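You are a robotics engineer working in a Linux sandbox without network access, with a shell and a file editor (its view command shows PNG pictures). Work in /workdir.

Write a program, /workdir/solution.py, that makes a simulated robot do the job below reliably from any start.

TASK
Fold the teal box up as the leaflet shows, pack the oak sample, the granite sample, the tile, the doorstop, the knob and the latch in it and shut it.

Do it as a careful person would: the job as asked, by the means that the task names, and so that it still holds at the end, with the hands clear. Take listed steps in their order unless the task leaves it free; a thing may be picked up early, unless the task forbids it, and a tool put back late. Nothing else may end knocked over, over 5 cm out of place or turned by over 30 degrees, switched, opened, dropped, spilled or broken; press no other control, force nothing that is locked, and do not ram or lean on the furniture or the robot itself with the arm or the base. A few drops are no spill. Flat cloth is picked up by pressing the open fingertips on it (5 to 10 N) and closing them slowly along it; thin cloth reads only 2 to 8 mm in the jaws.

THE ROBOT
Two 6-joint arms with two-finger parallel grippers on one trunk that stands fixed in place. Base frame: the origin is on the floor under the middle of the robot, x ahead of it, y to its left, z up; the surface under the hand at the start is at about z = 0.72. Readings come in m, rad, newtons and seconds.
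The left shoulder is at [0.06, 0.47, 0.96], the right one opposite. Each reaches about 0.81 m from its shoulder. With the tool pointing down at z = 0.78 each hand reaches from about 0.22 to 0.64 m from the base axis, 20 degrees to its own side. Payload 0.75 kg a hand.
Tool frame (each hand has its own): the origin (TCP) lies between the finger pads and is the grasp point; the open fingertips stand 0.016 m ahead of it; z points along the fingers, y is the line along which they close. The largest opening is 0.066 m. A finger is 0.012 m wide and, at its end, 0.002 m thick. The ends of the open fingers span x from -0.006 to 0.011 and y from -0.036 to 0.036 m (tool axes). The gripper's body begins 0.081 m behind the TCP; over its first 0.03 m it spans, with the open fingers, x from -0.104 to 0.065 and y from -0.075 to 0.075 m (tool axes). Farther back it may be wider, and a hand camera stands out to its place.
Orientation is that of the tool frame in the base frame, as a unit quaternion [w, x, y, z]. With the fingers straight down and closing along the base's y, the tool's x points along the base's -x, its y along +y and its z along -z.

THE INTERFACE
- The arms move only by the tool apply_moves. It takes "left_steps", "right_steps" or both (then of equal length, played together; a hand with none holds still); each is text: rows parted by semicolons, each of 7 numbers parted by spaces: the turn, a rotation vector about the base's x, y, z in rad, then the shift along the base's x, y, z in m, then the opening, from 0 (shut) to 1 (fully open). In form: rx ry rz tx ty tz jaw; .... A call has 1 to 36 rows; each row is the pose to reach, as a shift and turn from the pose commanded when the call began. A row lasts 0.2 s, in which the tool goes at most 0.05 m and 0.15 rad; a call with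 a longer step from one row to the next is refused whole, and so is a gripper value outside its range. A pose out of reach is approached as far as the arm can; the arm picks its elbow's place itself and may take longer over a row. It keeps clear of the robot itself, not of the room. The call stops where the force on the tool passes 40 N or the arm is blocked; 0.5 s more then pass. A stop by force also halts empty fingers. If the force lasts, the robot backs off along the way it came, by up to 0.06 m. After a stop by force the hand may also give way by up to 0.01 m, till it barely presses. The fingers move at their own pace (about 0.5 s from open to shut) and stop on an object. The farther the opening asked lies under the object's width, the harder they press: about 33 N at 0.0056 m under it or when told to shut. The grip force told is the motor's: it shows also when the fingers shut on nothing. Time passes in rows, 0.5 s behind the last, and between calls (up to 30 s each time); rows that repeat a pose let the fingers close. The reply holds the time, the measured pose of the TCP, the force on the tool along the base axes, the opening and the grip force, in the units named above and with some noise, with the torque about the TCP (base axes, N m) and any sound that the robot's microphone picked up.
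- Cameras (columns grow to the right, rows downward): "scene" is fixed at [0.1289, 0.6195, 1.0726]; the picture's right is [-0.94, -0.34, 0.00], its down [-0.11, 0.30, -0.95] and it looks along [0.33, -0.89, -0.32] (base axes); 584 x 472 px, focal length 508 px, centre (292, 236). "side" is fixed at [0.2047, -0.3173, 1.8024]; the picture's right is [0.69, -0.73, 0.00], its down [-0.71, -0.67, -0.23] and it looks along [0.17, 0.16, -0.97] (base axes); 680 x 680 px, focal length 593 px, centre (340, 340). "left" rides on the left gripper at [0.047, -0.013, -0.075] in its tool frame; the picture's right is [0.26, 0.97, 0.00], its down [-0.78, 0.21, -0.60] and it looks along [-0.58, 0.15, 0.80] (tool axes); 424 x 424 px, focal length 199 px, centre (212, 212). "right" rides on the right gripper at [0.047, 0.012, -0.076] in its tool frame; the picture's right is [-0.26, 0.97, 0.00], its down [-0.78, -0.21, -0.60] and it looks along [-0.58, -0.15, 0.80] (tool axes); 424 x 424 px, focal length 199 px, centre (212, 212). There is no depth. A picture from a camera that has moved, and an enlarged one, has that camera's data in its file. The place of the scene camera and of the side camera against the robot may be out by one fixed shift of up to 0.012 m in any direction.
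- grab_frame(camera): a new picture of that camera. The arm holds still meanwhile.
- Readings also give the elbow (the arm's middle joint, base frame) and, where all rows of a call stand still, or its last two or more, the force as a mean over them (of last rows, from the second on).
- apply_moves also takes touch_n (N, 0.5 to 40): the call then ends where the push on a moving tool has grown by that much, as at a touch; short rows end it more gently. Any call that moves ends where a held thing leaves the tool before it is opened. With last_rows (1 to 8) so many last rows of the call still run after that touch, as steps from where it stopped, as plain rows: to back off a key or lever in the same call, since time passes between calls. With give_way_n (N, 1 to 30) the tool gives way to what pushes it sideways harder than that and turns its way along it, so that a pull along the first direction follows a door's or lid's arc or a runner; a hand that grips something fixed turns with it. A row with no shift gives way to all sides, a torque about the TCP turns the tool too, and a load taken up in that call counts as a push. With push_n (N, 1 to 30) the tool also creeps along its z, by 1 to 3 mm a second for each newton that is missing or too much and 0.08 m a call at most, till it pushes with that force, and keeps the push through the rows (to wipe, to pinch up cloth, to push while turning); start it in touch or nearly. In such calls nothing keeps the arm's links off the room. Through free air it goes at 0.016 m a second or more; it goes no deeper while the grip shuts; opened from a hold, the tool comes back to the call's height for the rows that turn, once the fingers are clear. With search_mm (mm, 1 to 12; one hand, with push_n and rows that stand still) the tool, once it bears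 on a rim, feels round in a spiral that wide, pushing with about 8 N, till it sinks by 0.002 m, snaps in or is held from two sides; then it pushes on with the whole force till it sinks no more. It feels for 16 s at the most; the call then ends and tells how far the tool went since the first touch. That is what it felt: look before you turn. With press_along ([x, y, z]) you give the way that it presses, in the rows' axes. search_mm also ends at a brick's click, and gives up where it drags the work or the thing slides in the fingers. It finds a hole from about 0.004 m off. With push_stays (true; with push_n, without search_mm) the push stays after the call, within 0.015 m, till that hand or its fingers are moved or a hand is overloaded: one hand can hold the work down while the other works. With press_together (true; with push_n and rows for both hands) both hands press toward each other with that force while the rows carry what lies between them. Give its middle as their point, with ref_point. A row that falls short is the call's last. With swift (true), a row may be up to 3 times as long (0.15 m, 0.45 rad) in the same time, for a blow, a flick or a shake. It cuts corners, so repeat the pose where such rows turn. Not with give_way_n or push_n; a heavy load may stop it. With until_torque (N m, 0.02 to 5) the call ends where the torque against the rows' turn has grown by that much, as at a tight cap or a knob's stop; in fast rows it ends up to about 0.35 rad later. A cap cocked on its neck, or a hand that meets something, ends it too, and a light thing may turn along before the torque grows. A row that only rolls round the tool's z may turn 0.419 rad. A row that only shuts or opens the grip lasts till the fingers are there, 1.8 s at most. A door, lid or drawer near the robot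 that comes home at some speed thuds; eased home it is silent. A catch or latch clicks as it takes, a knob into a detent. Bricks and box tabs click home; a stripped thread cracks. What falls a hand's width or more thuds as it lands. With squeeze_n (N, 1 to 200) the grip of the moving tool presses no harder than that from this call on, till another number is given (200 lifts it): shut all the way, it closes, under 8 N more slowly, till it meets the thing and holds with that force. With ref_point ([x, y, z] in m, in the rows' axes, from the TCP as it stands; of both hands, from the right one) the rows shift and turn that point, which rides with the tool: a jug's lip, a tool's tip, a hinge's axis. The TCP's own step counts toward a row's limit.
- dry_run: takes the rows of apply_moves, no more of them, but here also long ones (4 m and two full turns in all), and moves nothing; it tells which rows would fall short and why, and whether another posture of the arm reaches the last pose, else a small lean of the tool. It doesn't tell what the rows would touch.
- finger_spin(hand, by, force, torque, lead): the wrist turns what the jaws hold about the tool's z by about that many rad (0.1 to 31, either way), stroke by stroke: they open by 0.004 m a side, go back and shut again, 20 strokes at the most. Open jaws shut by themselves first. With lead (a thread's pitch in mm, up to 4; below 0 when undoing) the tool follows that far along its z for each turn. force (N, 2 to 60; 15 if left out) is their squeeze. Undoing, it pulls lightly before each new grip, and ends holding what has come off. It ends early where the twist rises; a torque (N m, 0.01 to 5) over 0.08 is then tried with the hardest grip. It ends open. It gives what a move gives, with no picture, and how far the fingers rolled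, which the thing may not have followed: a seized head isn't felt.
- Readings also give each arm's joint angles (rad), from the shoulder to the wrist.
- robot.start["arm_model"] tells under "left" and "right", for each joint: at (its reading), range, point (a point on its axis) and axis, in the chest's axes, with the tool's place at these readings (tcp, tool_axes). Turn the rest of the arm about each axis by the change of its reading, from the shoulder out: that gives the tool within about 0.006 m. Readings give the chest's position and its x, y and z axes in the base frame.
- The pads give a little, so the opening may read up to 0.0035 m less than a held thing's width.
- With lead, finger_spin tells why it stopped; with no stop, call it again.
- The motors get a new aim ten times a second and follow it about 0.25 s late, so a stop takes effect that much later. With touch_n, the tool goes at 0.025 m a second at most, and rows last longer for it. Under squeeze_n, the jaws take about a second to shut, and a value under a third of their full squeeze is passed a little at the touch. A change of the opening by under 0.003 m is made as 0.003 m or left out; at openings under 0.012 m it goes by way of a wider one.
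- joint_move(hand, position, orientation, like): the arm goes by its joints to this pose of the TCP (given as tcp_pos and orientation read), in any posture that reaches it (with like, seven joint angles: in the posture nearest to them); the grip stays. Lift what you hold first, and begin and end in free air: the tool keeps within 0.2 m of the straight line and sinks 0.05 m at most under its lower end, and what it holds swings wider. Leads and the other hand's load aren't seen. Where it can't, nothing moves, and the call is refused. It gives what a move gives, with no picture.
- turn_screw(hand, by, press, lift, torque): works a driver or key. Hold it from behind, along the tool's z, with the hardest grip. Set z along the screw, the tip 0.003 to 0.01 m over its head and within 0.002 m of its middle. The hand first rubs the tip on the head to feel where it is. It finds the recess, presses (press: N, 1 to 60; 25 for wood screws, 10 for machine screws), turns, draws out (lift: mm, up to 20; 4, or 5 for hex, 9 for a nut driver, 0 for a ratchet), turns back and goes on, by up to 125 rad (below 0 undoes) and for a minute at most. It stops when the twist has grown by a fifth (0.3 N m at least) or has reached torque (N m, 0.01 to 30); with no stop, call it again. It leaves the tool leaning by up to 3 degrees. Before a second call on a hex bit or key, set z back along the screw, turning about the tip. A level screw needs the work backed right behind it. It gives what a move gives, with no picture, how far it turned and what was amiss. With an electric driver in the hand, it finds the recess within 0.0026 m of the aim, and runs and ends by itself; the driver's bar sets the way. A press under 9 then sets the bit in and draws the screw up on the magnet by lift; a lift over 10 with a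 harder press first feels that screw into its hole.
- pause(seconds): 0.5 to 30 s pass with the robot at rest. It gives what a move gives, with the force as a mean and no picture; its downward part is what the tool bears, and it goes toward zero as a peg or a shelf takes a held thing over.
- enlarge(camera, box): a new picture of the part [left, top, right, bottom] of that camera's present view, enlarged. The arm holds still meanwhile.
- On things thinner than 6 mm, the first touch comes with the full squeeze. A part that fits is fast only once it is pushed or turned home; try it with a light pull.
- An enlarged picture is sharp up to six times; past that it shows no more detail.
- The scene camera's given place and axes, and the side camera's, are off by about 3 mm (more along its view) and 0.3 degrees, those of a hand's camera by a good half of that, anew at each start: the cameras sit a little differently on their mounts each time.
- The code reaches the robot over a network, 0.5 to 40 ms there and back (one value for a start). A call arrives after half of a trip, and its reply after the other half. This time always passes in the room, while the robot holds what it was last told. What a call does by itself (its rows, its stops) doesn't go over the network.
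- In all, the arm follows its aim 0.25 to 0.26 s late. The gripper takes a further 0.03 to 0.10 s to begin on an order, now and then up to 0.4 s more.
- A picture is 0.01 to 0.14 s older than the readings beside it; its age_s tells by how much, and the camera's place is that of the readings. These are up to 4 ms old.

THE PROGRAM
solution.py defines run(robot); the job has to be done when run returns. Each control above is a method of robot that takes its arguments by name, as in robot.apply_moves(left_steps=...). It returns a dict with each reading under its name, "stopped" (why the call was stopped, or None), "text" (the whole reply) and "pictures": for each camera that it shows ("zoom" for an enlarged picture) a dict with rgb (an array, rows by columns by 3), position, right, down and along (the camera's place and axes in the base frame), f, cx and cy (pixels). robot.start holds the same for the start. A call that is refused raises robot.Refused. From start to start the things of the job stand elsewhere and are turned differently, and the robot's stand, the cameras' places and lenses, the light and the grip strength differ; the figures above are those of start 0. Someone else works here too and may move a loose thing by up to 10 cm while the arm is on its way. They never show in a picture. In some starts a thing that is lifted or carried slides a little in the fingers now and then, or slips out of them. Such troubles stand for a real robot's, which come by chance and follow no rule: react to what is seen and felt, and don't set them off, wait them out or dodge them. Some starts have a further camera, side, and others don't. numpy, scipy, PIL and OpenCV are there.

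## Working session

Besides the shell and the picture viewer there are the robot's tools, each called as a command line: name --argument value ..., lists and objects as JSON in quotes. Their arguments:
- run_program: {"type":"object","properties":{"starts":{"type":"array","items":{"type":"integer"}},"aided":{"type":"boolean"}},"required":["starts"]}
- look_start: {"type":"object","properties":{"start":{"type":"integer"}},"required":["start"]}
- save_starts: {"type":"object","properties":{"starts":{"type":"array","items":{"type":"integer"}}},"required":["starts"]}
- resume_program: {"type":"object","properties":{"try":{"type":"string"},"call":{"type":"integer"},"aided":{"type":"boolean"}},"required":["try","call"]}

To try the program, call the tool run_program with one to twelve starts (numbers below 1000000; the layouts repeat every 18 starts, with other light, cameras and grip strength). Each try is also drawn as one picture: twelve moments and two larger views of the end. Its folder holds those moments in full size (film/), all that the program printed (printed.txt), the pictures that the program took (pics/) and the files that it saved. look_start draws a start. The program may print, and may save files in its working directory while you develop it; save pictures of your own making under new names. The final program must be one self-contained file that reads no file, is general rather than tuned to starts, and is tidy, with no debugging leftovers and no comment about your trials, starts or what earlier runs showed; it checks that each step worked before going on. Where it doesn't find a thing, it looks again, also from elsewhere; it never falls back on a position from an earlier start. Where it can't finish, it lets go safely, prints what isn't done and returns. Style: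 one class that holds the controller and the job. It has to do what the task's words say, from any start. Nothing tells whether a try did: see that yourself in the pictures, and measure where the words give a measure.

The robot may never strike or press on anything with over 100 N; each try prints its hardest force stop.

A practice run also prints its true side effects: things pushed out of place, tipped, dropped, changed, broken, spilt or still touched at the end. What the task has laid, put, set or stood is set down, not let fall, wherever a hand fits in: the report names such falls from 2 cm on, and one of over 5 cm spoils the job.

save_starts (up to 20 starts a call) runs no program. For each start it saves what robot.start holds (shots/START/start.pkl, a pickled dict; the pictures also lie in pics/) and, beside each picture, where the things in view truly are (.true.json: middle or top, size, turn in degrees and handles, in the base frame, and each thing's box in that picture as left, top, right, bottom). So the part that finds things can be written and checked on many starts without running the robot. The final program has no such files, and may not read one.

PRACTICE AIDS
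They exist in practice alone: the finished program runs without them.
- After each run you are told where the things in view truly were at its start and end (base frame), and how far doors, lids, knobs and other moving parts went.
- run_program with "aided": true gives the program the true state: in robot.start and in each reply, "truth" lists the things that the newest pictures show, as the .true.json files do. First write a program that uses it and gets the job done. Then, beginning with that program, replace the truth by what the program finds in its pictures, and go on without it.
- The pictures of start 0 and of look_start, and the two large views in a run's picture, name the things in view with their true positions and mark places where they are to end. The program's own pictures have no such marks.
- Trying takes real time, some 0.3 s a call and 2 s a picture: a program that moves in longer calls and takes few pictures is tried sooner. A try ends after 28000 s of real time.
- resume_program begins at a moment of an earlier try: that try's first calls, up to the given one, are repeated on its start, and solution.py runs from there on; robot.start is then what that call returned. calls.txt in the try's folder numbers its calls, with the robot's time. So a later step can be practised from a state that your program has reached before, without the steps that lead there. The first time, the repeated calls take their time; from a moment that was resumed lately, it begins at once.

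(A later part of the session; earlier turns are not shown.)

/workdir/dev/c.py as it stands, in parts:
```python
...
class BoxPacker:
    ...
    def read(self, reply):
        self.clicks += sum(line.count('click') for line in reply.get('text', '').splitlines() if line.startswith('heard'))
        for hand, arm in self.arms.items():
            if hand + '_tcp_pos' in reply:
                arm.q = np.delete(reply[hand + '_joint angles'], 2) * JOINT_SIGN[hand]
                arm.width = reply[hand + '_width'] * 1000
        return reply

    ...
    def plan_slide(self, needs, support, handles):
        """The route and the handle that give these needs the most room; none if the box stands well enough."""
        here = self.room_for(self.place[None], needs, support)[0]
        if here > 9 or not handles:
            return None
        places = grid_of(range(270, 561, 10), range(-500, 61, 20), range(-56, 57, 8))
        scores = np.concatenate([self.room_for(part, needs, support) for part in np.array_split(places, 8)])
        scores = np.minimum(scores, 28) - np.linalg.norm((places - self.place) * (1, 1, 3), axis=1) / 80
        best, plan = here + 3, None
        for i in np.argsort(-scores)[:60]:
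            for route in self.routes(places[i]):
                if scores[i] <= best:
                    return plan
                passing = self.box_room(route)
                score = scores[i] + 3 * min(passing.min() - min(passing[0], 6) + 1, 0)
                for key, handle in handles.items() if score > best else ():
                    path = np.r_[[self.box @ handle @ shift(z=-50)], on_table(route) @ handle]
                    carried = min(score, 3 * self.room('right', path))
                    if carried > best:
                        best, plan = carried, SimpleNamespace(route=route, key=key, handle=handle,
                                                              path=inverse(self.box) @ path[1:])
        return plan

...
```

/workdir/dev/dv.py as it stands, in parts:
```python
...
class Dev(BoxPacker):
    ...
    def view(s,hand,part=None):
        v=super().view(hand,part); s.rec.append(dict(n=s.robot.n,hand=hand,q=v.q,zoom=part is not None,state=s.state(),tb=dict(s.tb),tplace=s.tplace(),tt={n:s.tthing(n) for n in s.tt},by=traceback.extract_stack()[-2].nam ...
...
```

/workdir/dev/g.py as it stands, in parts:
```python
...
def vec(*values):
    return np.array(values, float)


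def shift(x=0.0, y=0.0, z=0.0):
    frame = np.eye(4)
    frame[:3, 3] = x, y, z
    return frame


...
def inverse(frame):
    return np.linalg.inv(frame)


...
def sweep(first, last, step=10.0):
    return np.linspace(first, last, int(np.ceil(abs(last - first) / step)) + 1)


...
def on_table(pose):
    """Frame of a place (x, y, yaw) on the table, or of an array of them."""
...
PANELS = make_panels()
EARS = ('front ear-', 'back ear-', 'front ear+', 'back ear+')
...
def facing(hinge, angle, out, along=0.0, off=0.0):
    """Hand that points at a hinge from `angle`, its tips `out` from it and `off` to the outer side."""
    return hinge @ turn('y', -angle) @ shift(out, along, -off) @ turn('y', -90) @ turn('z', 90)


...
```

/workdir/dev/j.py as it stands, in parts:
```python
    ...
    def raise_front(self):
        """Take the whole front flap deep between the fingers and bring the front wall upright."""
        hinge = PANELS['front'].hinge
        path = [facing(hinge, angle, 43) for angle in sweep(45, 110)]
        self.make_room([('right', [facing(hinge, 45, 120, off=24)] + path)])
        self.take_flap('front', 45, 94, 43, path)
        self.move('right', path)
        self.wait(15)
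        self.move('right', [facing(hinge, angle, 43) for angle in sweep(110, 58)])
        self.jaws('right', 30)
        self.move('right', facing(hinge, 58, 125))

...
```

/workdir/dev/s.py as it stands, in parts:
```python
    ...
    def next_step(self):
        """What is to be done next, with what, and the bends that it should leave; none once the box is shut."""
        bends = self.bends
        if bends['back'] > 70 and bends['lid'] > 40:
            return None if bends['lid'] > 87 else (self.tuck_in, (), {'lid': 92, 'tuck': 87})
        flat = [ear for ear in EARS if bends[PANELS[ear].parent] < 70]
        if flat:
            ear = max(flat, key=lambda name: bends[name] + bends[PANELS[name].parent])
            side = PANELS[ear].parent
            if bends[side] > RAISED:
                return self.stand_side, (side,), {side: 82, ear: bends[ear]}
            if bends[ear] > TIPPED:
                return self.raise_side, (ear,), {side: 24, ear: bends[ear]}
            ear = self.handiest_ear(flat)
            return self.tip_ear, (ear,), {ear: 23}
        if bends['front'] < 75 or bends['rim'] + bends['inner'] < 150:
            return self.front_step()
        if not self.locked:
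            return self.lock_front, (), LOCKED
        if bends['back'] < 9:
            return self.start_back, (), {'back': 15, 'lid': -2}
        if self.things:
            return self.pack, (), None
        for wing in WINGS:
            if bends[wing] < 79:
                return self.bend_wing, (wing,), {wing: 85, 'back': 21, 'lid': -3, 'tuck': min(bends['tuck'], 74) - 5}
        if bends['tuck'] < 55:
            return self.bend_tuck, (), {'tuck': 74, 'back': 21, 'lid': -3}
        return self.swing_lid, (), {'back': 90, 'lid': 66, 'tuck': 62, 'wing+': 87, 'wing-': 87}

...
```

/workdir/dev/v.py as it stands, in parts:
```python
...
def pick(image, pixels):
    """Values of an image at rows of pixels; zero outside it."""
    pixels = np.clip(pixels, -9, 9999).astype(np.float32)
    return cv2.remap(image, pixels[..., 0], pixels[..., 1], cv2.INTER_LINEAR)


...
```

```bash
cd /workdir/dev && cat v.py w.py
```

```text
# ---------------------------------------------------------------- seeing the box
NAMES = list(PANELS)
MAP_CORNER, MAP_SCALE = vec(-150, -390), 2


def make_maps():
    """A picture of each panel in the flat blank."""
    maps = np.zeros((len(PANELS), 600 * MAP_SCALE, 300 * MAP_SCALE), np.uint8)
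    for picture, panel in zip(maps, PANELS.values()):
        cv2.fillPoly(picture, [np.round((panel.outline - MAP_CORNER) * MAP_SCALE).astype(np.int32)], 1)
    return maps > 0


MAPS = make_maps()


def on_panel(index, points):
    cells = np.clip((points - MAP_CORNER) * MAP_SCALE + 0.5, 0, vec(*MAPS.shape[:0:-1]) - 1).astype(int)
    return MAPS[index, cells[..., 1], cells[..., 0]]


def make_edges(step=5.0):
    """Points round every panel: their panel, the way out of it, and whether the card is cut there or creased."""
    rows = []
    for index, (name, panel) in enumerate(PANELS.items()):
        joined = [i for i, other in enumerate(NAMES) if other == panel.parent or PANELS[other].parent == name]
        for a, b in zip(panel.outline, np.roll(panel.outline, -1, 0)):
            length = np.linalg.norm(b - a)
            out, count = vec(b[1] - a[1], a[0] - b[0]) / length, round(length / step)
            for share in (np.arange(count) + 0.5) / max(count, 1):
                point = a + share * (b - a)
                rows.append((index, (*point, CARD / 2), (*out, 0), not on_panel(joined, point + 1.2 * out).any()))
    return SimpleNamespace(**dict(zip(('panel', 'point', 'out', 'cut'), map(np.array, zip(*rows)))))


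def carries(name, other):
    return other is not None and (name == other or carries(name, PANELS[other].parent))


EDGES = make_edges()
CARRIES = np.array([[carries(name, other) for name in NAMES] for other in NAMES])


def make_view(picture, hand, q):
    """A hand camera's picture, with where it shows teal card (1), wood (-1) or something else (0)."""
    image = cv2.GaussianBlur(picture['rgb'].astype(np.float32), (0, 0), 0.6)
    red, green, blue = cv2.split(image)
    teal = (green - red) / (green + red + 20)
    wood = ((red - blue) / (red + blue + 20) > 0.13) & (red > 55)
    camera = np.eye(4)
    camera[:3] = np.c_[picture['right'], picture['down'], picture['along'], np.multiply(picture['position'], 1000)]
    return SimpleNamespace(hand=hand, q=q, image=image, teal=teal, tint=green - red,
                           shows=((teal > 0.11) & (green > 35)).astype(np.float32) - wood,
                           mount=inverse(forward(hand, q)) @ camera, camera=camera,
                           f=picture['f'], centre=vec(picture['cx'], picture['cy']) - 0.5)


def set_camera(view, errors):
    """Place a view's camera by its arm's errors: six joint offsets, then the mount's shift and turn."""
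    view.camera = forward(view.hand, view.q + errors[:6]) @ view.mount @ shift(*errors[6:9]) @ spin(errors[9:])


def project(view, points):
    local = apply(inverse(view.camera), points)
    return view.centre + view.f * local[..., :2] / np.maximum(local[..., 2:], 1)


def sight(view, pixels):
    """Directions in which pixels look."""
    return np.insert((pixels - view.centre) / view.f, 2, 1, axis=-1) @ view.camera[:3, :3].T


def on_level(view, pixels, height=0.0):
    """Where pixels look at a level this high over the table."""
    rays = sight(view, pixels)
    return view.camera[:3, 3] + rays * (TABLE + height - view.camera[2, 3]) / np.minimum(rays[..., 2:], -1e-3)


def pick(image, pixels):
    """Values of an image at rows of pixels; zero outside it."""
    pixels = np.clip(pixels, -9, 9999).astype(np.float32)
    return cv2.remap(image, pixels[..., 0], pixels[..., 1], cv2.INTER_LINEAR)


def panel_frames(place, bends):
    return on_table(place) @ np.array(list(folded(bends).values()))


def pierce(frames, eye, rays):
    """For each panel, how many ray lengths from the eye it is met."""
    start, rays = apply(inverse(frames), eye)[:, None], rays @ frames[:, :3, :3]
    reach = (CARD / 2 - start[..., 2]) / (rays[..., 2] + 1e-9)
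    met = on_panel(np.arange(len(frames))[:, None], start[..., :2] + reach[..., None] * rays[..., :2])
    return np.where(met & (reach > 0), reach, np.inf)


def teal_edges(view, frames, inside=True):
    """Where teal should end in a view: at the box's outline and, with `inside`, at the cut edges before it."""
    eye, turns = view.camera[:3, 3], frames[EDGES.panel, :3, :3]
    points = np.einsum('nij,nj->ni', turns, EDGES.point) + frames[EDGES.panel, :3, 3]
    out, up = np.einsum('nij,nj->ni', turns, EDGES.out), turns[..., 2]
    toward = (eye - points) / np.linalg.norm(eye - points, axis=1, keepdims=True)
    facing_us = (up * toward).sum(1)
    points = points + CARD / 2 * np.sign(facing_us)[:, None] * up
    pixels = project(view, points)
    along = project(view, points + np.cross(up, out)) - pixels
    scale = np.linalg.norm(along, axis=1) + 1e-9
    normals = along[:, ::-1] * (1, -1) / scale[:, None]
    normals *= np.sign(((project(view, points + out) - pixels) * normals).sum(1))[:, None]
    hiding = pierce(frames, eye, points - eye)
    hiding[EDGES.panel, np.arange(len(points))] = np.inf
    seen = (hiding.min(0) > 0.98) & (np.abs(facing_us) > 0.08) \
        & np.all((pixels > 3) & (pixels < vec(*view.teal.shape[::-1]) - 4), axis=1)
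    outline = np.isinf(pierce(frames, eye, sight(view, pixels + (2 + 2 * scale[:, None]) * normals)).min(0))
    lined = EDGES.cut & (CARD * scale * (out * toward).sum(1) > 0.6)
    keep = seen & (outline | inside & lined)
    return SimpleNamespace(panel=EDGES.panel[keep], points=points[keep], pixels=pixels[keep], normals=normals[keep],
                           outline=outline[keep], scale=scale[keep])


def edge_offsets(view, edges, reach):
    """How many pixels outward from each expected edge the teal does end, and where that could be told."""
    steps = np.arange(-reach - 2.5, reach + 2.6, 0.5)
    lines = edges.pixels[:, None] + steps[:, None] * edges.normals[:, None]
    tint, teal, shows = (pick(image, lines) for image in (view.tint, view.teal, view.shows))
    fall = (teal[:, 2:-8] - teal[:, 7:-3]) * (shows[:, 2:-8] > 0.5)
    fall *= np.where(edges.outline[:, None], shows[:, 10:] < -0.5, np.abs(shows[:, 10:]) + (reach < 9) > 0.5)
    best = (np.minimum(fall, 0.3) * (1 + 0.2 * fall) * np.exp(-0.5 * (steps[5:-5] / reach) ** 2)).argmax(1)
    rows = np.arange(len(best))
    weights = np.maximum(-np.diff(tint[rows[:, None], best[:, None] + np.arange(11)]), 0) ** 2 + 1e-9
    return steps[best] + (weights * np.arange(0.25, 5, 0.5)).sum(1) / weights.sum(1), fall[rows, best] > 0.08


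def screws(axes, points):
    return np.c_[axes, np.cross(points, axes)]


def joint_screws(hand, q):
    return screws(joint_rates(hand, q)[:, 3:], chain(hand, q)[:6, :3, 3])


def slopes(view, points, normals):
    """How fast the pictures of points move along these normals under a screw motion."""
    x, y, z = apply(inverse(view.camera), points).T
    rates = np.c_[normals, -(normals[:, 0] * x + normals[:, 1] * y) / z] * (view.f / z)[:, None] @ view.camera[:3, :3].T
    return np.c_[np.cross(points, rates), rates]


# What is fitted: the box's place, its bends, and the errors of both arms.
PLACE, BENDS = slice(0, 3), slice(3, 3 + len(NAMES))
ERRORS = {hand: slice(BENDS.stop + 12 * i, BENDS.stop + 12 * i + 12) for i, hand in enumerate(HANDS)}


def state_frames(state):
    return panel_frames(state[PLACE], dict(zip(NAMES, state[BENDS])))


def fit(views, start, prior, spread, reaches):
    """Fit the state to the teal edges in the views; also gives how many edge points agree with it."""
    state = start.copy()
    for reach in reaches:
        frames = state_frames(state)
        hinges = frames @ np.array([panel.hinge for panel in PANELS.values()])
        moves = np.r_[np.eye(6)[3:5], np.radians(screws(np.r_[[(0, 0, 1)], -hinges[:, :3, 1]],
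                                                        np.r_[frames[:1, :3, 3], hinges[:, :3, 3]]))]
        rows, offsets = [np.zeros((0, len(state)))], [np.zeros(0)]
        for view in views:
            errors = ERRORS[view.hand]
            set_camera(view, state[errors])
            edges = teal_edges(view, frames, inside=reach < 9)
            if len(edges.points) == 0:
                continue
            offset, told = edge_offsets(view, edges, reach)
            rates, axes = slopes(view, edges.points, edges.normals), view.camera[:3, :3].T
            row = np.zeros((len(offset), len(state)))
            row[:, :BENDS.stop] = rates @ moves.T
            row[:, BENDS] *= CARRIES[edges.panel]
            row[:, errors] = -rates @ np.r_[joint_screws(view.hand, view.q + state[errors][:6]),
                                            np.c_[np.zeros((3, 3)), axes], screws(axes, view.camera[:3, 3])].T
            rows.append(row[told])
            offsets.append(offset[told])
        rows, offsets = np.concatenate(rows) * spread, np.concatenate(offsets)
        drift, step = (state - prior) / spread, np.zeros(len(state))
        for _ in range(5):
            weights = 1 / (1 + ((offsets - rows @ step) / (0.3 * reach)) ** 2) / (1 + 0.3 * reach) ** 2
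            step = np.linalg.solve(rows.T * weights @ rows + np.eye(len(state)), rows.T @ (weights * offsets) - drift)
        state += step * spread
    for view in views:
        set_camera(view, state[ERRORS[view.hand]])
    return state, offsets - rows @ step


TABLE_GRID = grid_of(range(-450, 451, 15), range(-750, 451, 15), [0])


def search_place(views, bends, around, ranges, steps):
    """The place, on a grid round a guess, at which the box covers the most teal and the least wood."""
    places = around + grid_of(*(np.arange(-r, r + 1, s) for r, s in zip(ranges, steps)))
    scores = -np.linalg.norm((places - around) / ranges, axis=1)
    for view in views:
        eye = apply(inverse(on_table(around)), view.camera[:3, 3])
        reach = pierce(np.array(list(folded(bends).values())), eye, TABLE_GRID - eye).min(0)
        met = np.isfinite(reach)
        points = eye + reach[met, None] * (TABLE_GRID[met] - eye)
        merit = cv2.GaussianBlur(view.shows, (0, 0), 2)
        for part in np.array_split(np.arange(len(places)), len(places) // 500 + 1):
            scores[part] += pick(merit, project(view, apply(on_table(places[part]), points))).sum(1)
    return places[scores.argmax()]


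def spreads(place, bends, arms):
    """Expected errors of a state; `arms` gives those of the joints and of the cameras' mounts."""
    return np.maximum(np.r_[place, np.broadcast_to(bends, len(NAMES)), arms, arms], 1e-6)


UNKNOWN_ARM = np.r_[[0.02] * 6, 2.0, 2.0, 3.5, [0.003] * 3]
KNOWN_ARM = np.r_[[0.0015] * 3, [0.003] * 3, [0.0] * 6]
# Fingertips' x, sideways distance and height, and how the hand leans ahead and inward.
CALIBRATION_SPOTS = ((340, 220, 330, 0, 0), (440, 100, 220, -0.5, 0.5), (300, 30, 200, 0.6, 0), (450, 330, 200, 0, -0.6),
                     (290, 380, 200, 0.6, 0.3), (400, 150, 130, 0, 0.7), (330, 0, 150, -0.3, -0.6), (470, 200, 260, -0.8, 0))
FINGER_CORNERS = np.array([(6.5, -33.0, 0.0), (6.5, 33.0, 0.0)])


def usual_grey(views):
    """What stays dark in all of a hand's pictures is its own fingers."""
    return np.percentile([view.image.sum(2) for view in views], 70, axis=0).astype(np.float32)


def finger_mask(grey):
    dark = cv2.morphologyEx((grey < 0.5 * np.median(grey[:100])).astype(np.uint8), cv2.MORPH_OPEN, np.ones((3, 3)))
    dark[:130] = 0
    return cv2.dilate(dark, np.ones((3, 3))) > 0


def mount_shift(view, grey):
    """How far a hand camera sits from where it is said to, told by the corners of the open fingertips."""
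    corners = apply(inverse(view.mount), FINGER_CORNERS)
    rows, offsets = [], []
    window = grid_of(np.arange(-18, 18, 0.25), np.arange(-18, 18, 0.25))
    for corner, inward in zip(corners, (1, -1)):
        pixels = view.centre + view.f * corner[:2] / corner[2] + window
        levels = pick(grey, pixels[None])[0]
        dark = levels < np.percentile(levels, [3, 70]).mean()
        found = pixels[dark][(pixels[dark] @ vec(inward * 0.7 - 0.25 * np.sign(view.mount[1, 3]), -1)).argmax()]
        across = np.c_[np.eye(2), -(found - view.centre) / view.f]
        rows.append(across)
        offsets.append(across @ corner)
    found, misfit = np.linalg.lstsq(np.concatenate(rows), np.concatenate(offsets))[:2]
    return found, np.sqrt(misfit[0])


def agreement(views, frames):
    """Of the outline's points that can be judged, the share with teal inside and wood outside; and their number."""
    sides = [np.zeros((0, 2))]
    for view in views:
        edges = teal_edges(view, frames, inside=False)
        if len(edges.points):
            sides.append(pick(view.shows, edges.pixels[:, None] + vec(-3, 3)[:, None] * edges.normals[:, None]))
    sides = np.concatenate(sides)
    judged = sides[np.all(np.abs(sides) > 0.6, axis=1)]
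    return ((judged[:, 0] > judged[:, 1] + 1).sum() + 1) / (len(judged) + 1), len(judged)


def merit(views, frames):
    """How well panels at these frames explain the views, by the teal that they cover and by their edges."""
    total = 0.0
    for view in views:
        total += PROBE_STEP ** 2 * view.probed @ np.isfinite(pierce(frames, view.camera[:3, 3], view.probes).min(0))
        edges = teal_edges(view, frames)
        if len(edges.points):
            lines = edges.pixels[:, None] + np.arange(-2, 5)[:, None] * edges.normals[:, None]
            teal, shows = pick(view.teal, lines), pick(view.shows, lines)
            fall = np.clip((teal[:, :2].max(1) - teal[:, 2:5].min(1)) / 0.14, 0, 1) * (teal[:, 0] > 0.1)
            total += 30 * (edges.scale * (np.abs(shows[:, 6]) > 0.6)) @ (fall - 0.4)
    return total


PROBE_STEP = 4


def probe(view, place):
    """Choose the pixels by which `merit` judges a view."""
    pixels = grid_of(*(range(2, size, PROBE_STEP) for size in view.teal.shape[::-1]))
    shows = pick(view.shows, pixels[None])[0]
    x, y, _ = apply(inverse(on_table(place)), on_level(view, pixels)).T
    keep = (np.abs(shows) > 0.5) & (np.abs(x) < 300) & (y > -620) & (y < 330)
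    view.probes, view.probed = sight(view, pixels[keep]), shows[keep]


def scan(views, state, name):
    """Set one bend to the angle that explains the views best."""
    index = BENDS.start + NAMES.index(name)
    angles = np.r_[state[index], np.arange(0, 105, 4.0)]
    trials = np.tile(state, (len(angles), 1))
    trials[:, index] = angles
    scores = [merit(views, state_frames(trial)) for trial in trials] - 0.5 * np.abs(angles - state[index])
    return trials[scores.argmax()]


def match(views, guess, loose, ranges):
    """Find the box near a guessed state, in which the loose bends may be quite wrong."""
    for view in views:
        set_camera(view, guess[ERRORS[view.hand]])
    state, bends = guess.copy(), np.array([20.0 if name in loose else 1.5 for name in NAMES])
    spread = spreads((30, 30, 10), bends * (np.arange(len(NAMES)) > 0), KNOWN_ARM)
    spread[ERRORS[views[0].hand]] /= 3
    state[PLACE] = search_place(views, dict(zip(NAMES, guess[BENDS])), guess[PLACE], ranges, np.divide(ranges, 6))
    prior = state.copy()
    state = fit(views, state, prior, spread, (14, 10, 6, 4))[0]
    for view in views:
        probe(view, state[PLACE])
    for name in NAMES:
        if name in loose:
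            state = scan(views, state, name)
    prior[BENDS] = np.where(bends > 5, state[BENDS], prior[BENDS])
    state = fit(views, state, prior, spread, (5, 3, 2, 2))[0]
    return SimpleNamespace(state=state, merit=merit(views, state_frames(state)),
                           agreement=agreement(views, state_frames(state))[0])
```

```bash
cd /workdir/dev && cat i.py fake.py show.py o.py
```

```text
# ---------------------------------------------------------------- seeing the things and the leaflet
GREY, RED, YELLOW, RUDDY, WHITE, EDGY = range(6)
MAP_STEP = 1.5


def colours(view):
    """How grey, red, yellow, ruddy, white and edgy each pixel is, judged against the wood of the table."""
    logs = np.log(view.image + 8)
    wood = np.median(logs[view.shows < 0], axis=0) if (view.shows < 0).sum() > 2000 else np.log((200, 162, 120))
    red, green, blue = np.moveaxis(logs - wood, -1, 0)
    u, v = red - green, green - blue
    grey = np.clip((-1.5 * u - 2.2 * v - 0.35) / 0.3, 0, 1) * (u > -0.5)
    slope = np.linalg.norm(np.gradient(logs, axis=(0, 1)), axis=0).max(2)
    layers = [grey, (u - 0.75 * v - 0.15) / 0.2, (v - 1.45 * u - 0.2) / 0.25 * (v > 0), (u - 0.6 * v - 0.01) / 0.06,
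              grey * np.clip((green + 0.25) / 0.2, 0, 1)]
    return [(np.clip(layer, 0, 1) * (view.shows <= 0)).astype(np.float32) for layer in layers] \
        + [np.clip(slope / 0.06, 0, 1).astype(np.float32)]


def patch(layer, weight, length, width, middle=(0, 0), round_=False, margin=9.0):
    """Points that should have a colour, and points round them that should not: x, y, layer, weight."""
    points = grid_of(*(np.arange(-60, 61, 3.0),) * 2)
    beyond = np.linalg.norm(points, axis=1) - length / 2 if round_ else (np.abs(points) - (length / 2, width / 2)).max(1)
    parts = ((points[beyond < -0.5], weight), (points[(beyond > 0.5) & (beyond < margin)], -weight))
    return np.concatenate([np.c_[part + middle, np.tile((layer, share / len(part)), (len(part), 1))] for part, share in parts])


def contour(weight, outline):
    points = along_outline(outline, 3, EDGY)
    return np.c_[points, np.full(len(points), weight / len(points))]


# What each thing looks like from above, and at which height that is best seen. A good match scores about one.
LABEL = (26, 10, (11.5, -13))
LOOKS = {'tile': (14, np.r_[patch(RED, 1.2, 60, 42), patch(RED, -0.1, *LABEL, margin=4)]),
         'granite sample': (9, patch(GREY, 1, 60, 42)),
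         'doorstop': (9, patch(GREY, 1.1, 44, 44, round_=True)),
         'latch': (9, np.r_[patch(GREY, 0.6, 54, 18, (-7, 0)), patch(YELLOW, 0.8, 8, 44, (23, 0))]),
         'knob': (13, patch(YELLOW, 1.35, 32, 32, round_=True)),
         'oak sample': (18, np.r_[patch(WHITE, 0.5, *LABEL, margin=6), patch(RUDDY, 0.4, 60, 42), patch(RED, -0.8, 60, 42),
                                  contour(0.35, oblong(60, 42))])}
LIKE_ENOUGH = 0.6


def colour_map(views, low, high, height):
    """The views' colours on a level over the table; what is grey and runs out of a view is left out of it."""
    cells = np.stack(np.meshgrid(*(np.arange(a, b, MAP_STEP) for a, b in zip(low, high)), TABLE + height), -1)[:, :, 0]
    total, weights = np.zeros((6, *cells.shape[:2]), np.float32), np.full(cells.shape[:2], 1e-9, np.float32)
    for view in views:
        pixels = project(view, cells)
        layers = np.array([pick(layer, pixels) for layer in view.colours])
        known = pick(view.known, pixels)
        down = view.camera[:3, 3] - cells
        known *= (down[..., 2] / np.linalg.norm(down, axis=-1)) ** 6
        total += layers * known
        weights += known
    return total / np.maximum(weights, 0.05)


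def prepare(view, fingers):
    view.colours, view.fingers = colours(view), fingers
    other = (view.colours[GREY] + view.colours[YELLOW] > 0.5) | fingers
    other = cv2.morphologyEx(other.astype(np.uint8), cv2.MORPH_OPEN, np.ones((3, 3)))
    labels = cv2.connectedComponents(np.pad(other, 1, constant_values=1))[1][1:-1, 1:-1]
    view.known = cv2.erode((labels != 1).astype(np.float32), np.ones((5, 5)), borderValue=0)
    return view


def likeness(layers, low, look, places):
    scores = np.zeros(len(places))
    for layer in np.unique(look[:, 2]).astype(int):
        part = look[look[:, 2] == layer]
        for rows in np.array_split(np.arange(len(places)), len(places) // 4000 + 1):
            points = apply(on_table(places[rows]), part[:, :3] * (1, 1, 0))
            scores[rows] += pick(layers[layer], (points[..., :2] - low) / MAP_STEP) @ part[:, 3]
    return scores


def find_things(views, names, low, high):
    """Place and likeness of each of these things within a part of the table."""
    maps = {height: colour_map(views, low, high, height) for height in {LOOKS[name][0] for name in names}}
    found = {}
    for name in names:
        height, look = LOOKS[name]
        layers = maps[height]
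        marks = cv2.blur(layers[int(look[0, 2])], (7, 7))[::4, ::4]
        seeds = np.argwhere(marks > 0.45)[:, ::-1] * 4 * MAP_STEP + low
        for other, (place, score) in found.items():
            seeds = seeds[np.abs(apply(inverse(on_table(place)), np.insert(seeds, 2, 0, 1))[:, :2] / KINDS[other].outline.max(0)).max(1) > 1]
        if len(seeds) == 0:
            continue
        turns = [0] if KINDS[name].round else range(0, 360, 15)
        middle = look[(look[:, 2] == look[0, 2]) & (look[:, 3] > 0)][:, :2].mean(0)
        places = np.concatenate([np.c_[seeds - turn('z', yaw)[:2, :2] @ middle, [yaw] * len(seeds)] for yaw in turns])
        for step in (2.0, 0.7):
            place = places[likeness(layers, low, look, places).argmax()]
            places = place + step * grid_of(range(-4, 5), range(-4, 5), range(-8, 9, 2) if len(turns) > 1 else [0])
        scores = likeness(layers, low, look, places)
        if scores.max() > LIKE_ENOUGH:
            found[name] = places[scores > scores.max() - 0.01].mean(0), scores.max()
    return found


def find_leaflet(views):
    """Frame of the middle of the leaflet's foot, and how well the pictures bear it out."""
    sheet = grid_of(range(8, 130, 30), range(-195, 196, 26))
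    beside = np.r_[grid_of([-10, -25], range(-195, 196, 13)), grid_of([8, 38, 68], [-245, -235, -225, 225, 235, 245])]
    points = np.r_[sheet, beside]
    points = np.c_[points, np.maximum(points[:, 0], 0) / 0.73]
    weights = np.r_[np.ones(len(sheet)), -np.ones(len(beside))] / len(sheet)
    places = grid_of(range(450, 800, 15), range(-500, 400, 25), range(-30, 31, 6))
    for step in (1.0, 0.3, None):
        scores = 0
        for view in views:
            merit = view.colours[WHITE] - 0.5 * (view.shows < 0)
            scores = scores + pick(merit, project(view, apply(on_table(places), points))) @ weights
        place = places[scores.argmax()]
        if step:
            places = place + step * grid_of(range(-15, 16, 5), range(-32, 33, 8), range(-6, 7, 2))
    return place, scores.max()


# Which hand looks at which point of the table, in one round of a search after the other.
SEARCH_SPOTS = ((('left', 300, 150), ('left', 450, 150), ('left', 600, 150)),
                (('left', 370, 280), ('left', 530, 280), ('right', 300, -120), ('right', 450, -120), ('right', 600, -120)),
                (('left', 230, 100), ('left', 370, 20), ('left', 530, 20), ('left', 680, 200), ('right', 520, -330)))
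TABLE_CORNER, TABLE_STEP = vec(0, -1000), 5


def table_map(views):
    """For each spot of the table's level, how far it lies within the table's edge."""
    cells = np.stack(np.meshgrid(np.arange(0, 1000, TABLE_STEP), np.arange(-1000, 700, TABLE_STEP), TABLE), -1)[:, :, 0]
    votes = 0
    for view in views:
        top = np.where(view.fingers, 0, np.where((view.shows != 0) & (view.colours[YELLOW] < 0.3), 1, -1.5))
        down = view.camera[:3, 3] - cells
        votes = votes + pick(top.astype(np.float32), project(view, cells)) * (down[..., 2] / np.linalg.norm(down, axis=-1)) ** 2
    mask = cv2.morphologyEx((votes > 0.15).astype(np.uint8), cv2.MORPH_OPEN, np.ones((9, 9)))
    parts = cv2.findContours(mask, cv2.RETR_EXTERNAL, cv2.CHAIN_APPROX_SIMPLE)[0]
    outline = np.concatenate([part for part in parts if cv2.contourArea(part) > 0.2 * max(map(cv2.contourArea, parts))])
    mask = cv2.fillConvexPoly(np.zeros_like(mask), cv2.convexHull(outline), 1)
    return TABLE_STEP * (cv2.distanceTransform(mask, cv2.DIST_L2, 5) - cv2.distanceTransform(1 - mask, cv2.DIST_L2, 5))
"""kinematic stand-in with perfect sight: checks the planning on all layouts"""
import traceback,sys,pickle,numpy as np,time,json,glob
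exec(compile(''.join(open('/workdir/dev/'+f).read() for f in 'g.py v.py w.py i.py c.py l.py j.py p.py s.py'.split()),'all','exec'))
np.set_printoptions(precision=0,suppress=True,linewidth=200)
LAY=pickle.load(open('/workdir/dev/layouts.pkl','rb'))
def nearest(postures, like):
    postures = like + (postures - like + np.pi) % (2 * np.pi) - np.pi
    far = np.abs(postures - like).sum(-1, keepdims=True)
    return np.where(far[0] <= far[1], postures[0], postures[1])
class Fake:
    Refused=ZeroDivisionError
    def __init__(s,st):
        s.start=pickle.load(open(f'/workdir/shots/{st}/start.pkl','rb')); s.r=dict(s.start); s.n=0; s.rows=0; s.limit=set()
        s.T={h:forward(h,np.delete(s.r[h+'_joint angles'],2)*JOINT_SIGN[h])@inverse(TIPS) for h in HANDS}; s.r['stopped']=None; s.r['text']=''
    def set(s,h,T):
        q=nearest(backward(h,T@TIPS),np.delete(s.r[h+'_joint angles'],2)*JOINT_SIGN[h]); s.r[h+'_joint angles']=np.insert(q*JOINT_SIGN[h],2,0); s.T[h]=T
        for j in np.flatnonzero((q<JOINT_LOW)|(q>JOINT_HIGH)): s.limit.add(h[0]+str(j+1)+':'+[x.name for x in traceback.extract_stack() if x.filename=='all'][-3])
    def apply_moves(s,**k):
        s.n+=1
        for h in HANDS:
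            if h+'_steps' in k:
                T0=s.T[h]
                for row in k[h+'_steps'].split(';'):
                    s.rows+=1; v=np.array(row.split(),float); T=spin(v[:3])@T0; T[:3,3]=T0[:3,3]+v[3:6]*1e3; s.set(h,T); s.r[h+'_width']=max(v[6]*.0659,.058)
        return dict(s.r)
    def joint_move(s,hand,position,orientation,like):
        T=np.eye(4); T[:3,:3]=Rotation.from_quat(np.roll(orientation,-1)).as_matrix(); T[:3,3]=np.array(position)*1e3; s.r[hand+'_joint angles']=like; s.set(hand,T); return dict(s.r)
    def pause(s,**k): return dict(s.r)
class Dry(BoxPacker):
    def get_ready(s):
        L=LAY[s.st%18]; s.place=L['place'].copy(); s.things={n:p.copy() for n,p in L['things'].items()}; s.leaflet=on_table(L['leaflet']); s.table=L['table']; s.clicks=2; s.log=[]
        for h in HANDS: s.park(h)
    def survey(s,expected=None):
        s.bends.update(expected or {}); s.watch('left'); s.overlook('right',apply(s.box,vec(0,-50,0)))
    def glance(s,*a): pass
    def settle(s,h): pass
    def grip(s,*a,**k): pass
    def lead(s,h,q): return 0
    def spot(s,h,n): return s.things[n]
    def look_for_things(s): pass
    def approach(s,hand,path,width,frame=None,rolls=ROLLS):
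        r=s.room(hand,(s.box if frame is None else frame)@np.array(path),rolls)
        if frame is None: s.least=min(s.least,r)
        super().approach(hand,path,width,frame,rolls)
    def move_thing(s,p):
        s.log.append('%s:%s%s%s l%d/%d k%d'%(p.name[:3],p.hand[0],'' if s.in_tray(p.goal) else ' FETCH',' LONG'*(p.width==60),np.degrees(np.arccos(-p.take[2,2])).round(),np.degrees(np.arccos(-p.put[2,2])).round(),p.skew*(not KINDS[p.name].round))); super().move_thing(p)
    def perform(s,a,args,b):
        s.least=99; p=s.place.copy(); s.robot.limit=set()
        try: a(*args)
        except Slip as e: print(s.st,s.log,'FAIL',a.__name__,args,e,'room',round(s.least),s.place); raise SystemExit
        s.survey(b)
        if a.__name__!='pack' or np.any(p!=s.place): s.log.append(a.__name__[:4]+a.__name__.split('_')[-1][:1].upper()*('_' in a.__name__)+(''.join(x[0]+x[-1] for x in args[:1]))+('[%d,%d,%d]'%tuple(s.place*(.1,.1,1)) if np.any(p!=s.place) else '')+('!%d'%s.least if s.least<8 else '')+(str(s.robot.limit) if s.robot.limit else ''))
for st in map(int,sys.argv[1:]):
    t=time.time(); f=Fake(st); d=Dry(f); d.st=st; d.least=99
    try: d.work(); print(st,' '.join(d.log),'| calls',f.n,'rows',f.rows,'%.0fs'%(time.time()-t))
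    except SystemExit: pass
"""show.py run call [call..]: the views with the state that was believed just after"""
exec(open('/workdir/dev/o.py').read())
R=glob.glob('/workdir/runs/%s*'%sys.argv[1])[0]; L=pickle.load(open(R+'/log.pkl','rb')); rec=[r for r in L['rec'] if 'n' in r]
pics=sorted(f for f in glob.glob(R+'/pics/*.png') if '/000_' not in f)
def getview(n):
    i=[r['n'] for r in rec].index(n); r=rec[i]; v=make_view(loadpic(pics[i+len(pics)-len(rec)]),r['hand'],r['q']); set_camera(v,r['state'][ERRORS[r['hand']]]); return v,r
def true_state(r):
    s=r['state'].copy(); s[PLACE]=r['tplace']; s[BENDS]=[r['tb'].get(n,0) for n in NAMES]; return s
if __name__=='__main__' and len(sys.argv)>2:
    ims=[]
    for a in sys.argv[2:]:
        v,r=getview(int(a.rstrip('t'))); s=true_state(r) if a[-1]=='t' else r['state']
        ims.append(draw(v,s,1.4*424/v.image.shape[0],a+' %s %.2f %d'%(r['by'],*agreement([v],state_frames(s)))))
    grid(ims,3,'/tmp/a.png')
import json,glob,sys,os,time,pickle
from PIL import Image
for f_ in('g.py','v.py','w.py','i.py'):
    if os.path.exists('/workdir/dev/'+f_): exec(compile(open('/workdir/dev/'+f_).read(),f_,'exec'))
np.set_printoptions(precision=1,suppress=True,linewidth=200)
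def loadpic(f):
    j=json.load(open(f[:-4]+'.json')); j['rgb']=np.array(Image.open(f).convert('RGB')); return j
def grid(ims,cols,out):
    H=max(i.shape[0] for i in ims); W=max(i.shape[1] for i in ims)
    ims=[np.pad(i,((0,H-i.shape[0]),(0,W-i.shape[1]),(0,0))) for i in ims]; ims+=[ims[0]*0]*(-len(ims)%cols)
    Image.fromarray(np.vstack([np.hstack(ims[i:i+cols]) for i in range(0,len(ims),cols)])).save(out)
def draw(view,state,k=1.5,text=''):
    im=cv2.resize(np.clip(view.image,0,255).astype('u1'),None,fx=k,fy=k,interpolation=cv2.INTER_CUBIC)
    set_camera(view,state[ERRORS[view.hand]]); e=teal_edges(view,state_frames(state))
    if len(e.points):
        o,t=edge_offsets(view,e,2)
        for u,oo,tt,ol in zip(e.pixels,o,t,e.outline): cv2.circle(im,tuple(np.round((u+.5)*k-.5).astype(int)),1,((255,255,0) if ol else (255,255,255)) if tt and abs(oo)<1 else (255,0,0),-1)
    cv2.putText(im,text,(3,14),0,.5,(255,255,0),1)
    return im
```

```bash
cd /workdir/dev && python3 - <<'E'
import re
def sub(f,a,b,n=1):
    s=open(f).read(); assert s.count(a)>=1,(f,a); open(f,'w').write(s.replace(a,b))
sub('j.py','sweep(45, 110)','sweep(45, 90)')
sub('j.py','sweep(110, 58)','sweep(90, 50)')
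sub('j.py','facing(hinge, 58, 125)','facing(hinge, 50, 125)')
sub('s.py',"flat = [ear for ear in EARS if bends[PANELS[ear].parent] < 70]","flat = [ear for ear in EARS if bends[PANELS[ear].parent] < (70 if bends[ear] < 60 else 50)]")
sub('w.py',"sides.append(pick(view.shows, edges.pixels[:, None] + vec(-3, 3)[:, None] * edges.normals[:, None]))",
 """reaches = np.maximum(2 * edges.scale, 3)[:, None] * (-1, 1)
            sides.append(pick(view.shows, edges.pixels[:, None] + reaches[..., None] * edges.normals[:, None]))""")
sub('c.py',"path = np.r_[[self.box @ handle @ shift(z=-50)], on_table(route) @ handle]","""path = on_table(route) @ handle
                    path = np.r_[path[:1] @ shift(z=-50), path, path[-1:] @ shift(z=-50)]""")
sub('c.py',"path=inverse(self.box) @ path[1:])","path=inverse(self.box) @ path[1:-1])")
E
cat ../runs/049*/printed.txt; ls ../runs/049*/; ./mk dev "" 049 276
```

```text
65 raise_side fe- w42.4 >[450 -320 0] | s- 28
83 stand_side s- w5.7 | fe- 2 s- 82
100 tip_ear be+ w57.5 (119 err[-1 3 -0]  a[0.99]) | be+ 20
119 raise_side be+ w42.4 >[410 -300 -16] | s+ 28
137 stand_side s+ w6.5 (154 err[-1 4 -0]  a[0.98]) | be+ -1 s+ 82
154 turn_ears fe-,be- w1.9 >[410 -220 0] w1.9 w1.9 | fe- 91 be- 90
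209 turn_ears fe+,be+ w1.9 >[380 -240 8] w1.9 w1.9 | fe+ 90 be+ 90
260 start_front  w1.9 | front 26
276 raise_front  w1.9 >[380 -280 16] w5.4 (309 err[-1 2 0]  a[0.87 0.84 0.87 0.99]) | s- 69 front 57 fe+ 95 s+ 69
stand side did not work: a pose was out of reach
309 stand_side s- w1.9 >[450 -300 0] | 
stand side did not work: the box is not where it was
326 stand_side s- | 
stand side did not work: the box is not where it was
334 stand_side s- | 
Not done (stand side keeps failing): the box is neither folded up nor shut; not packed: oak sample, granite sample, tile, doorstop, knob, latch.
END calls 344 t 693 cpu 30 {}
calls.txt
film
film.png
full.txt
log.pkl
pics
printed.txt
solution.py
state_100.txt
state_119.txt
state_137.txt
state_154.txt
state_209.txt
state_260.txt
state_276.txt
state_309.txt
state_326.txt
state_334.txt
state_65.txt
state_83.txt
```

resume_program --try "runs/049_start6" --call 276 --aided true

```text
start 6: the program ran to its end; ended at 773 s after 115 calls; force stops 0; side effects: none; picture: runs/050_start6/film.png
truly, at the start (base frame, m): teal box middle [0.447, -0.156, 0.721], turned -170.0 degrees; oak sample middle [0.268, 0.173, 0.729], turned -67.0 degrees; teal box inside top [0.447, -0.158, 0.723], turned -170.0 degrees; granite sample middle [0.565, 0.218, 0.729], turned -100.0 degrees; tile middle [0.437, 0.289, 0.729], turned 39.0 degrees; doorstop middle [0.36, 0.123, 0.731], turned -65.0 degrees; knob middle [0.588, 0.107, 0.731], turned -72.0 degrees; latch middle [0.464, 0.148, 0.73], turned 172.0 degrees; teal box right front ear middle [0.306, -0.051, 0.721], turned to -0.0 degrees (shut 90.0, open 0.0); teal box right side middle [0.327, -0.177, 0.721], turned to 0.0 degrees (shut 90.0, open 0.0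); teal box front wall middle [0.425, -0.032, 0.721], turned to -0.0 degrees (shut 90.0, open 0.0); teal box wall top middle [0.421, -0.004, 0.721], turned to -0.0 degrees (shut 90.0, open 0.0); teal box inner wall middle [0.416, 0.023, 0.721], turned to 0.0 degrees (shut 90.0, open 0.0); teal box right back ear middle [0.349, -0.301, 0.721], turned to 0.0 degrees (shut 90.0, open 0.0); teal box back wall middle [0.468, -0.281, 0.721], turned to -0.0 degrees (shut 90.0, open 0.0); teal box left front ear middle [0.544, -0.01, 0.721], turned to -0.0 degrees (shut 90.0, open 0.0)
truly, at the end (base frame, m): teal box middle [0.352, -0.12, 0.722], turned 173.0 degrees; oak sample middle [0.268, 0.173, 0.729], turned -67.0 degrees; teal box inside top [0.352, -0.122, 0.723], turned 173.0 degrees; granite sample middle [0.565, 0.218, 0.729], turned -100.0 degrees; tile middle [0.437, 0.289, 0.729], turned 39.0 degrees; doorstop middle [0.36, 0.123, 0.731], turned -65.0 degrees; knob middle [0.588, 0.107, 0.731], turned -72.0 degrees; latch middle [0.464, 0.148, 0.73], turned 172.0 degrees; teal box lid middle [0.32, -0.365, 0.721], turned to 0.0 degrees (shut 90.0, open 0.0); teal box lid flap middle [0.305, -0.481, 0.722], turned to 0.0 degrees (shut 90.0, open 0.0); teal box right lid wing middle [0.209, -0.354, 0.722], turned to 0.4 degrees (shut 90.0, open 0.0); teal box left lid wing middle [0.43, -0.383, 0.722], turned to 0.2 degrees (shut 90.0, open 0.0); teal box right back ear middle [0.268, -0.208, 0.749], turned to 90.5 degrees (shut 90.0, open 0.0); teal box left back ear middle [0.412, -0.227, 0.75], turned to 89.7 degrees (shut 90.0, open 0.0); teal box back wall middle [0.336, -0.245, 0.721], turned to -0.0 degrees (shut 90.0, open 0.0); teal box right side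 middle [0.254, -0.107, 0.746], turned to 82.4 degrees (shut 90.0, open 0.0)
truly, parts that move: teal box right front ear turns from 90 (shut) to 0 (open) degrees: -0 at the start, -6.8 to 158 on the way, 90 at the end; teal box right side turns from 90 (shut) to 0 (open) degrees: 0 at the start, -0.2 to 138.8 on the way, 82.4 at the end; teal box front wall turns from 90 (shut) to 0 (open) degrees: -0 at the start, -1.9 to 90.6 on the way, 50.6 at the end; teal box wall top turns from 90 (shut) to 0 (open) degrees: -0 at the start, -0.4 to 13.7 on the way, 0.7 at the end; teal box inner wall turns from 90 (shut) to 0 (open) degrees: 0 at the start, 0 to 104.5 on the way, 61.6 at the end; teal box right back ear turns from 90 (shut) to 0 (open) degrees: 0 at the start, -6.6 to 158.2 on the way, 90.5 at the end; teal box back wall turns from 90 (shut) to 0 (open) degrees: -0 at the start, -0.6 to 0.2 on the way, -0 at the end; teal box left front ear turns from 90 (shut) to 0 (open) degrees: -0 at the start, -8 to 157.8 on the way, 88.9 at the end
276 raise_front  w1.9 >[380 -280 16] w5.1 | front 48
309 curl_inner  w1.9 (325 err[0 1 -0] rim 39/1 inner 20/57 a[0.99]) | front 41 inner 57
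roll in did not work: stopped in row 3 (left hand): the held thing left the tool; the commanded pose is now the measured one
325 roll_in  w1.9 >[350 -120 -8] (341 err[-1 -1 -0] rim 39/1 inner 20/57 a[0.99]) (365 err[1 -2 -1] rim 17/1 inner 49/62 a[0.90 0.99]) | front 51 inner 62
roll in did not work: the right hand met something on its way
365 roll_in  (373 err[1 -2 -1] rim 11/1 a[0.90 0.99]) | 
roll in did not work: the right hand met something on its way
373 roll_in  (381 err[2 -3 -1] rim 14/1 inner 50/62 a[0.89 0.99]) | 
roll in did not work: the right hand met something on its way
381 roll_in  (389 err[1 -3 -1] front 42/51 rim 70/1 inner 103/62 a[0.93]) | 
Not done (roll in keeps failing): the box is neither folded up nor shut; not packed: oak sample, granite sample, tile, doorstop, knob, latch.
END calls 391 t 772 cpu 22 {}
```

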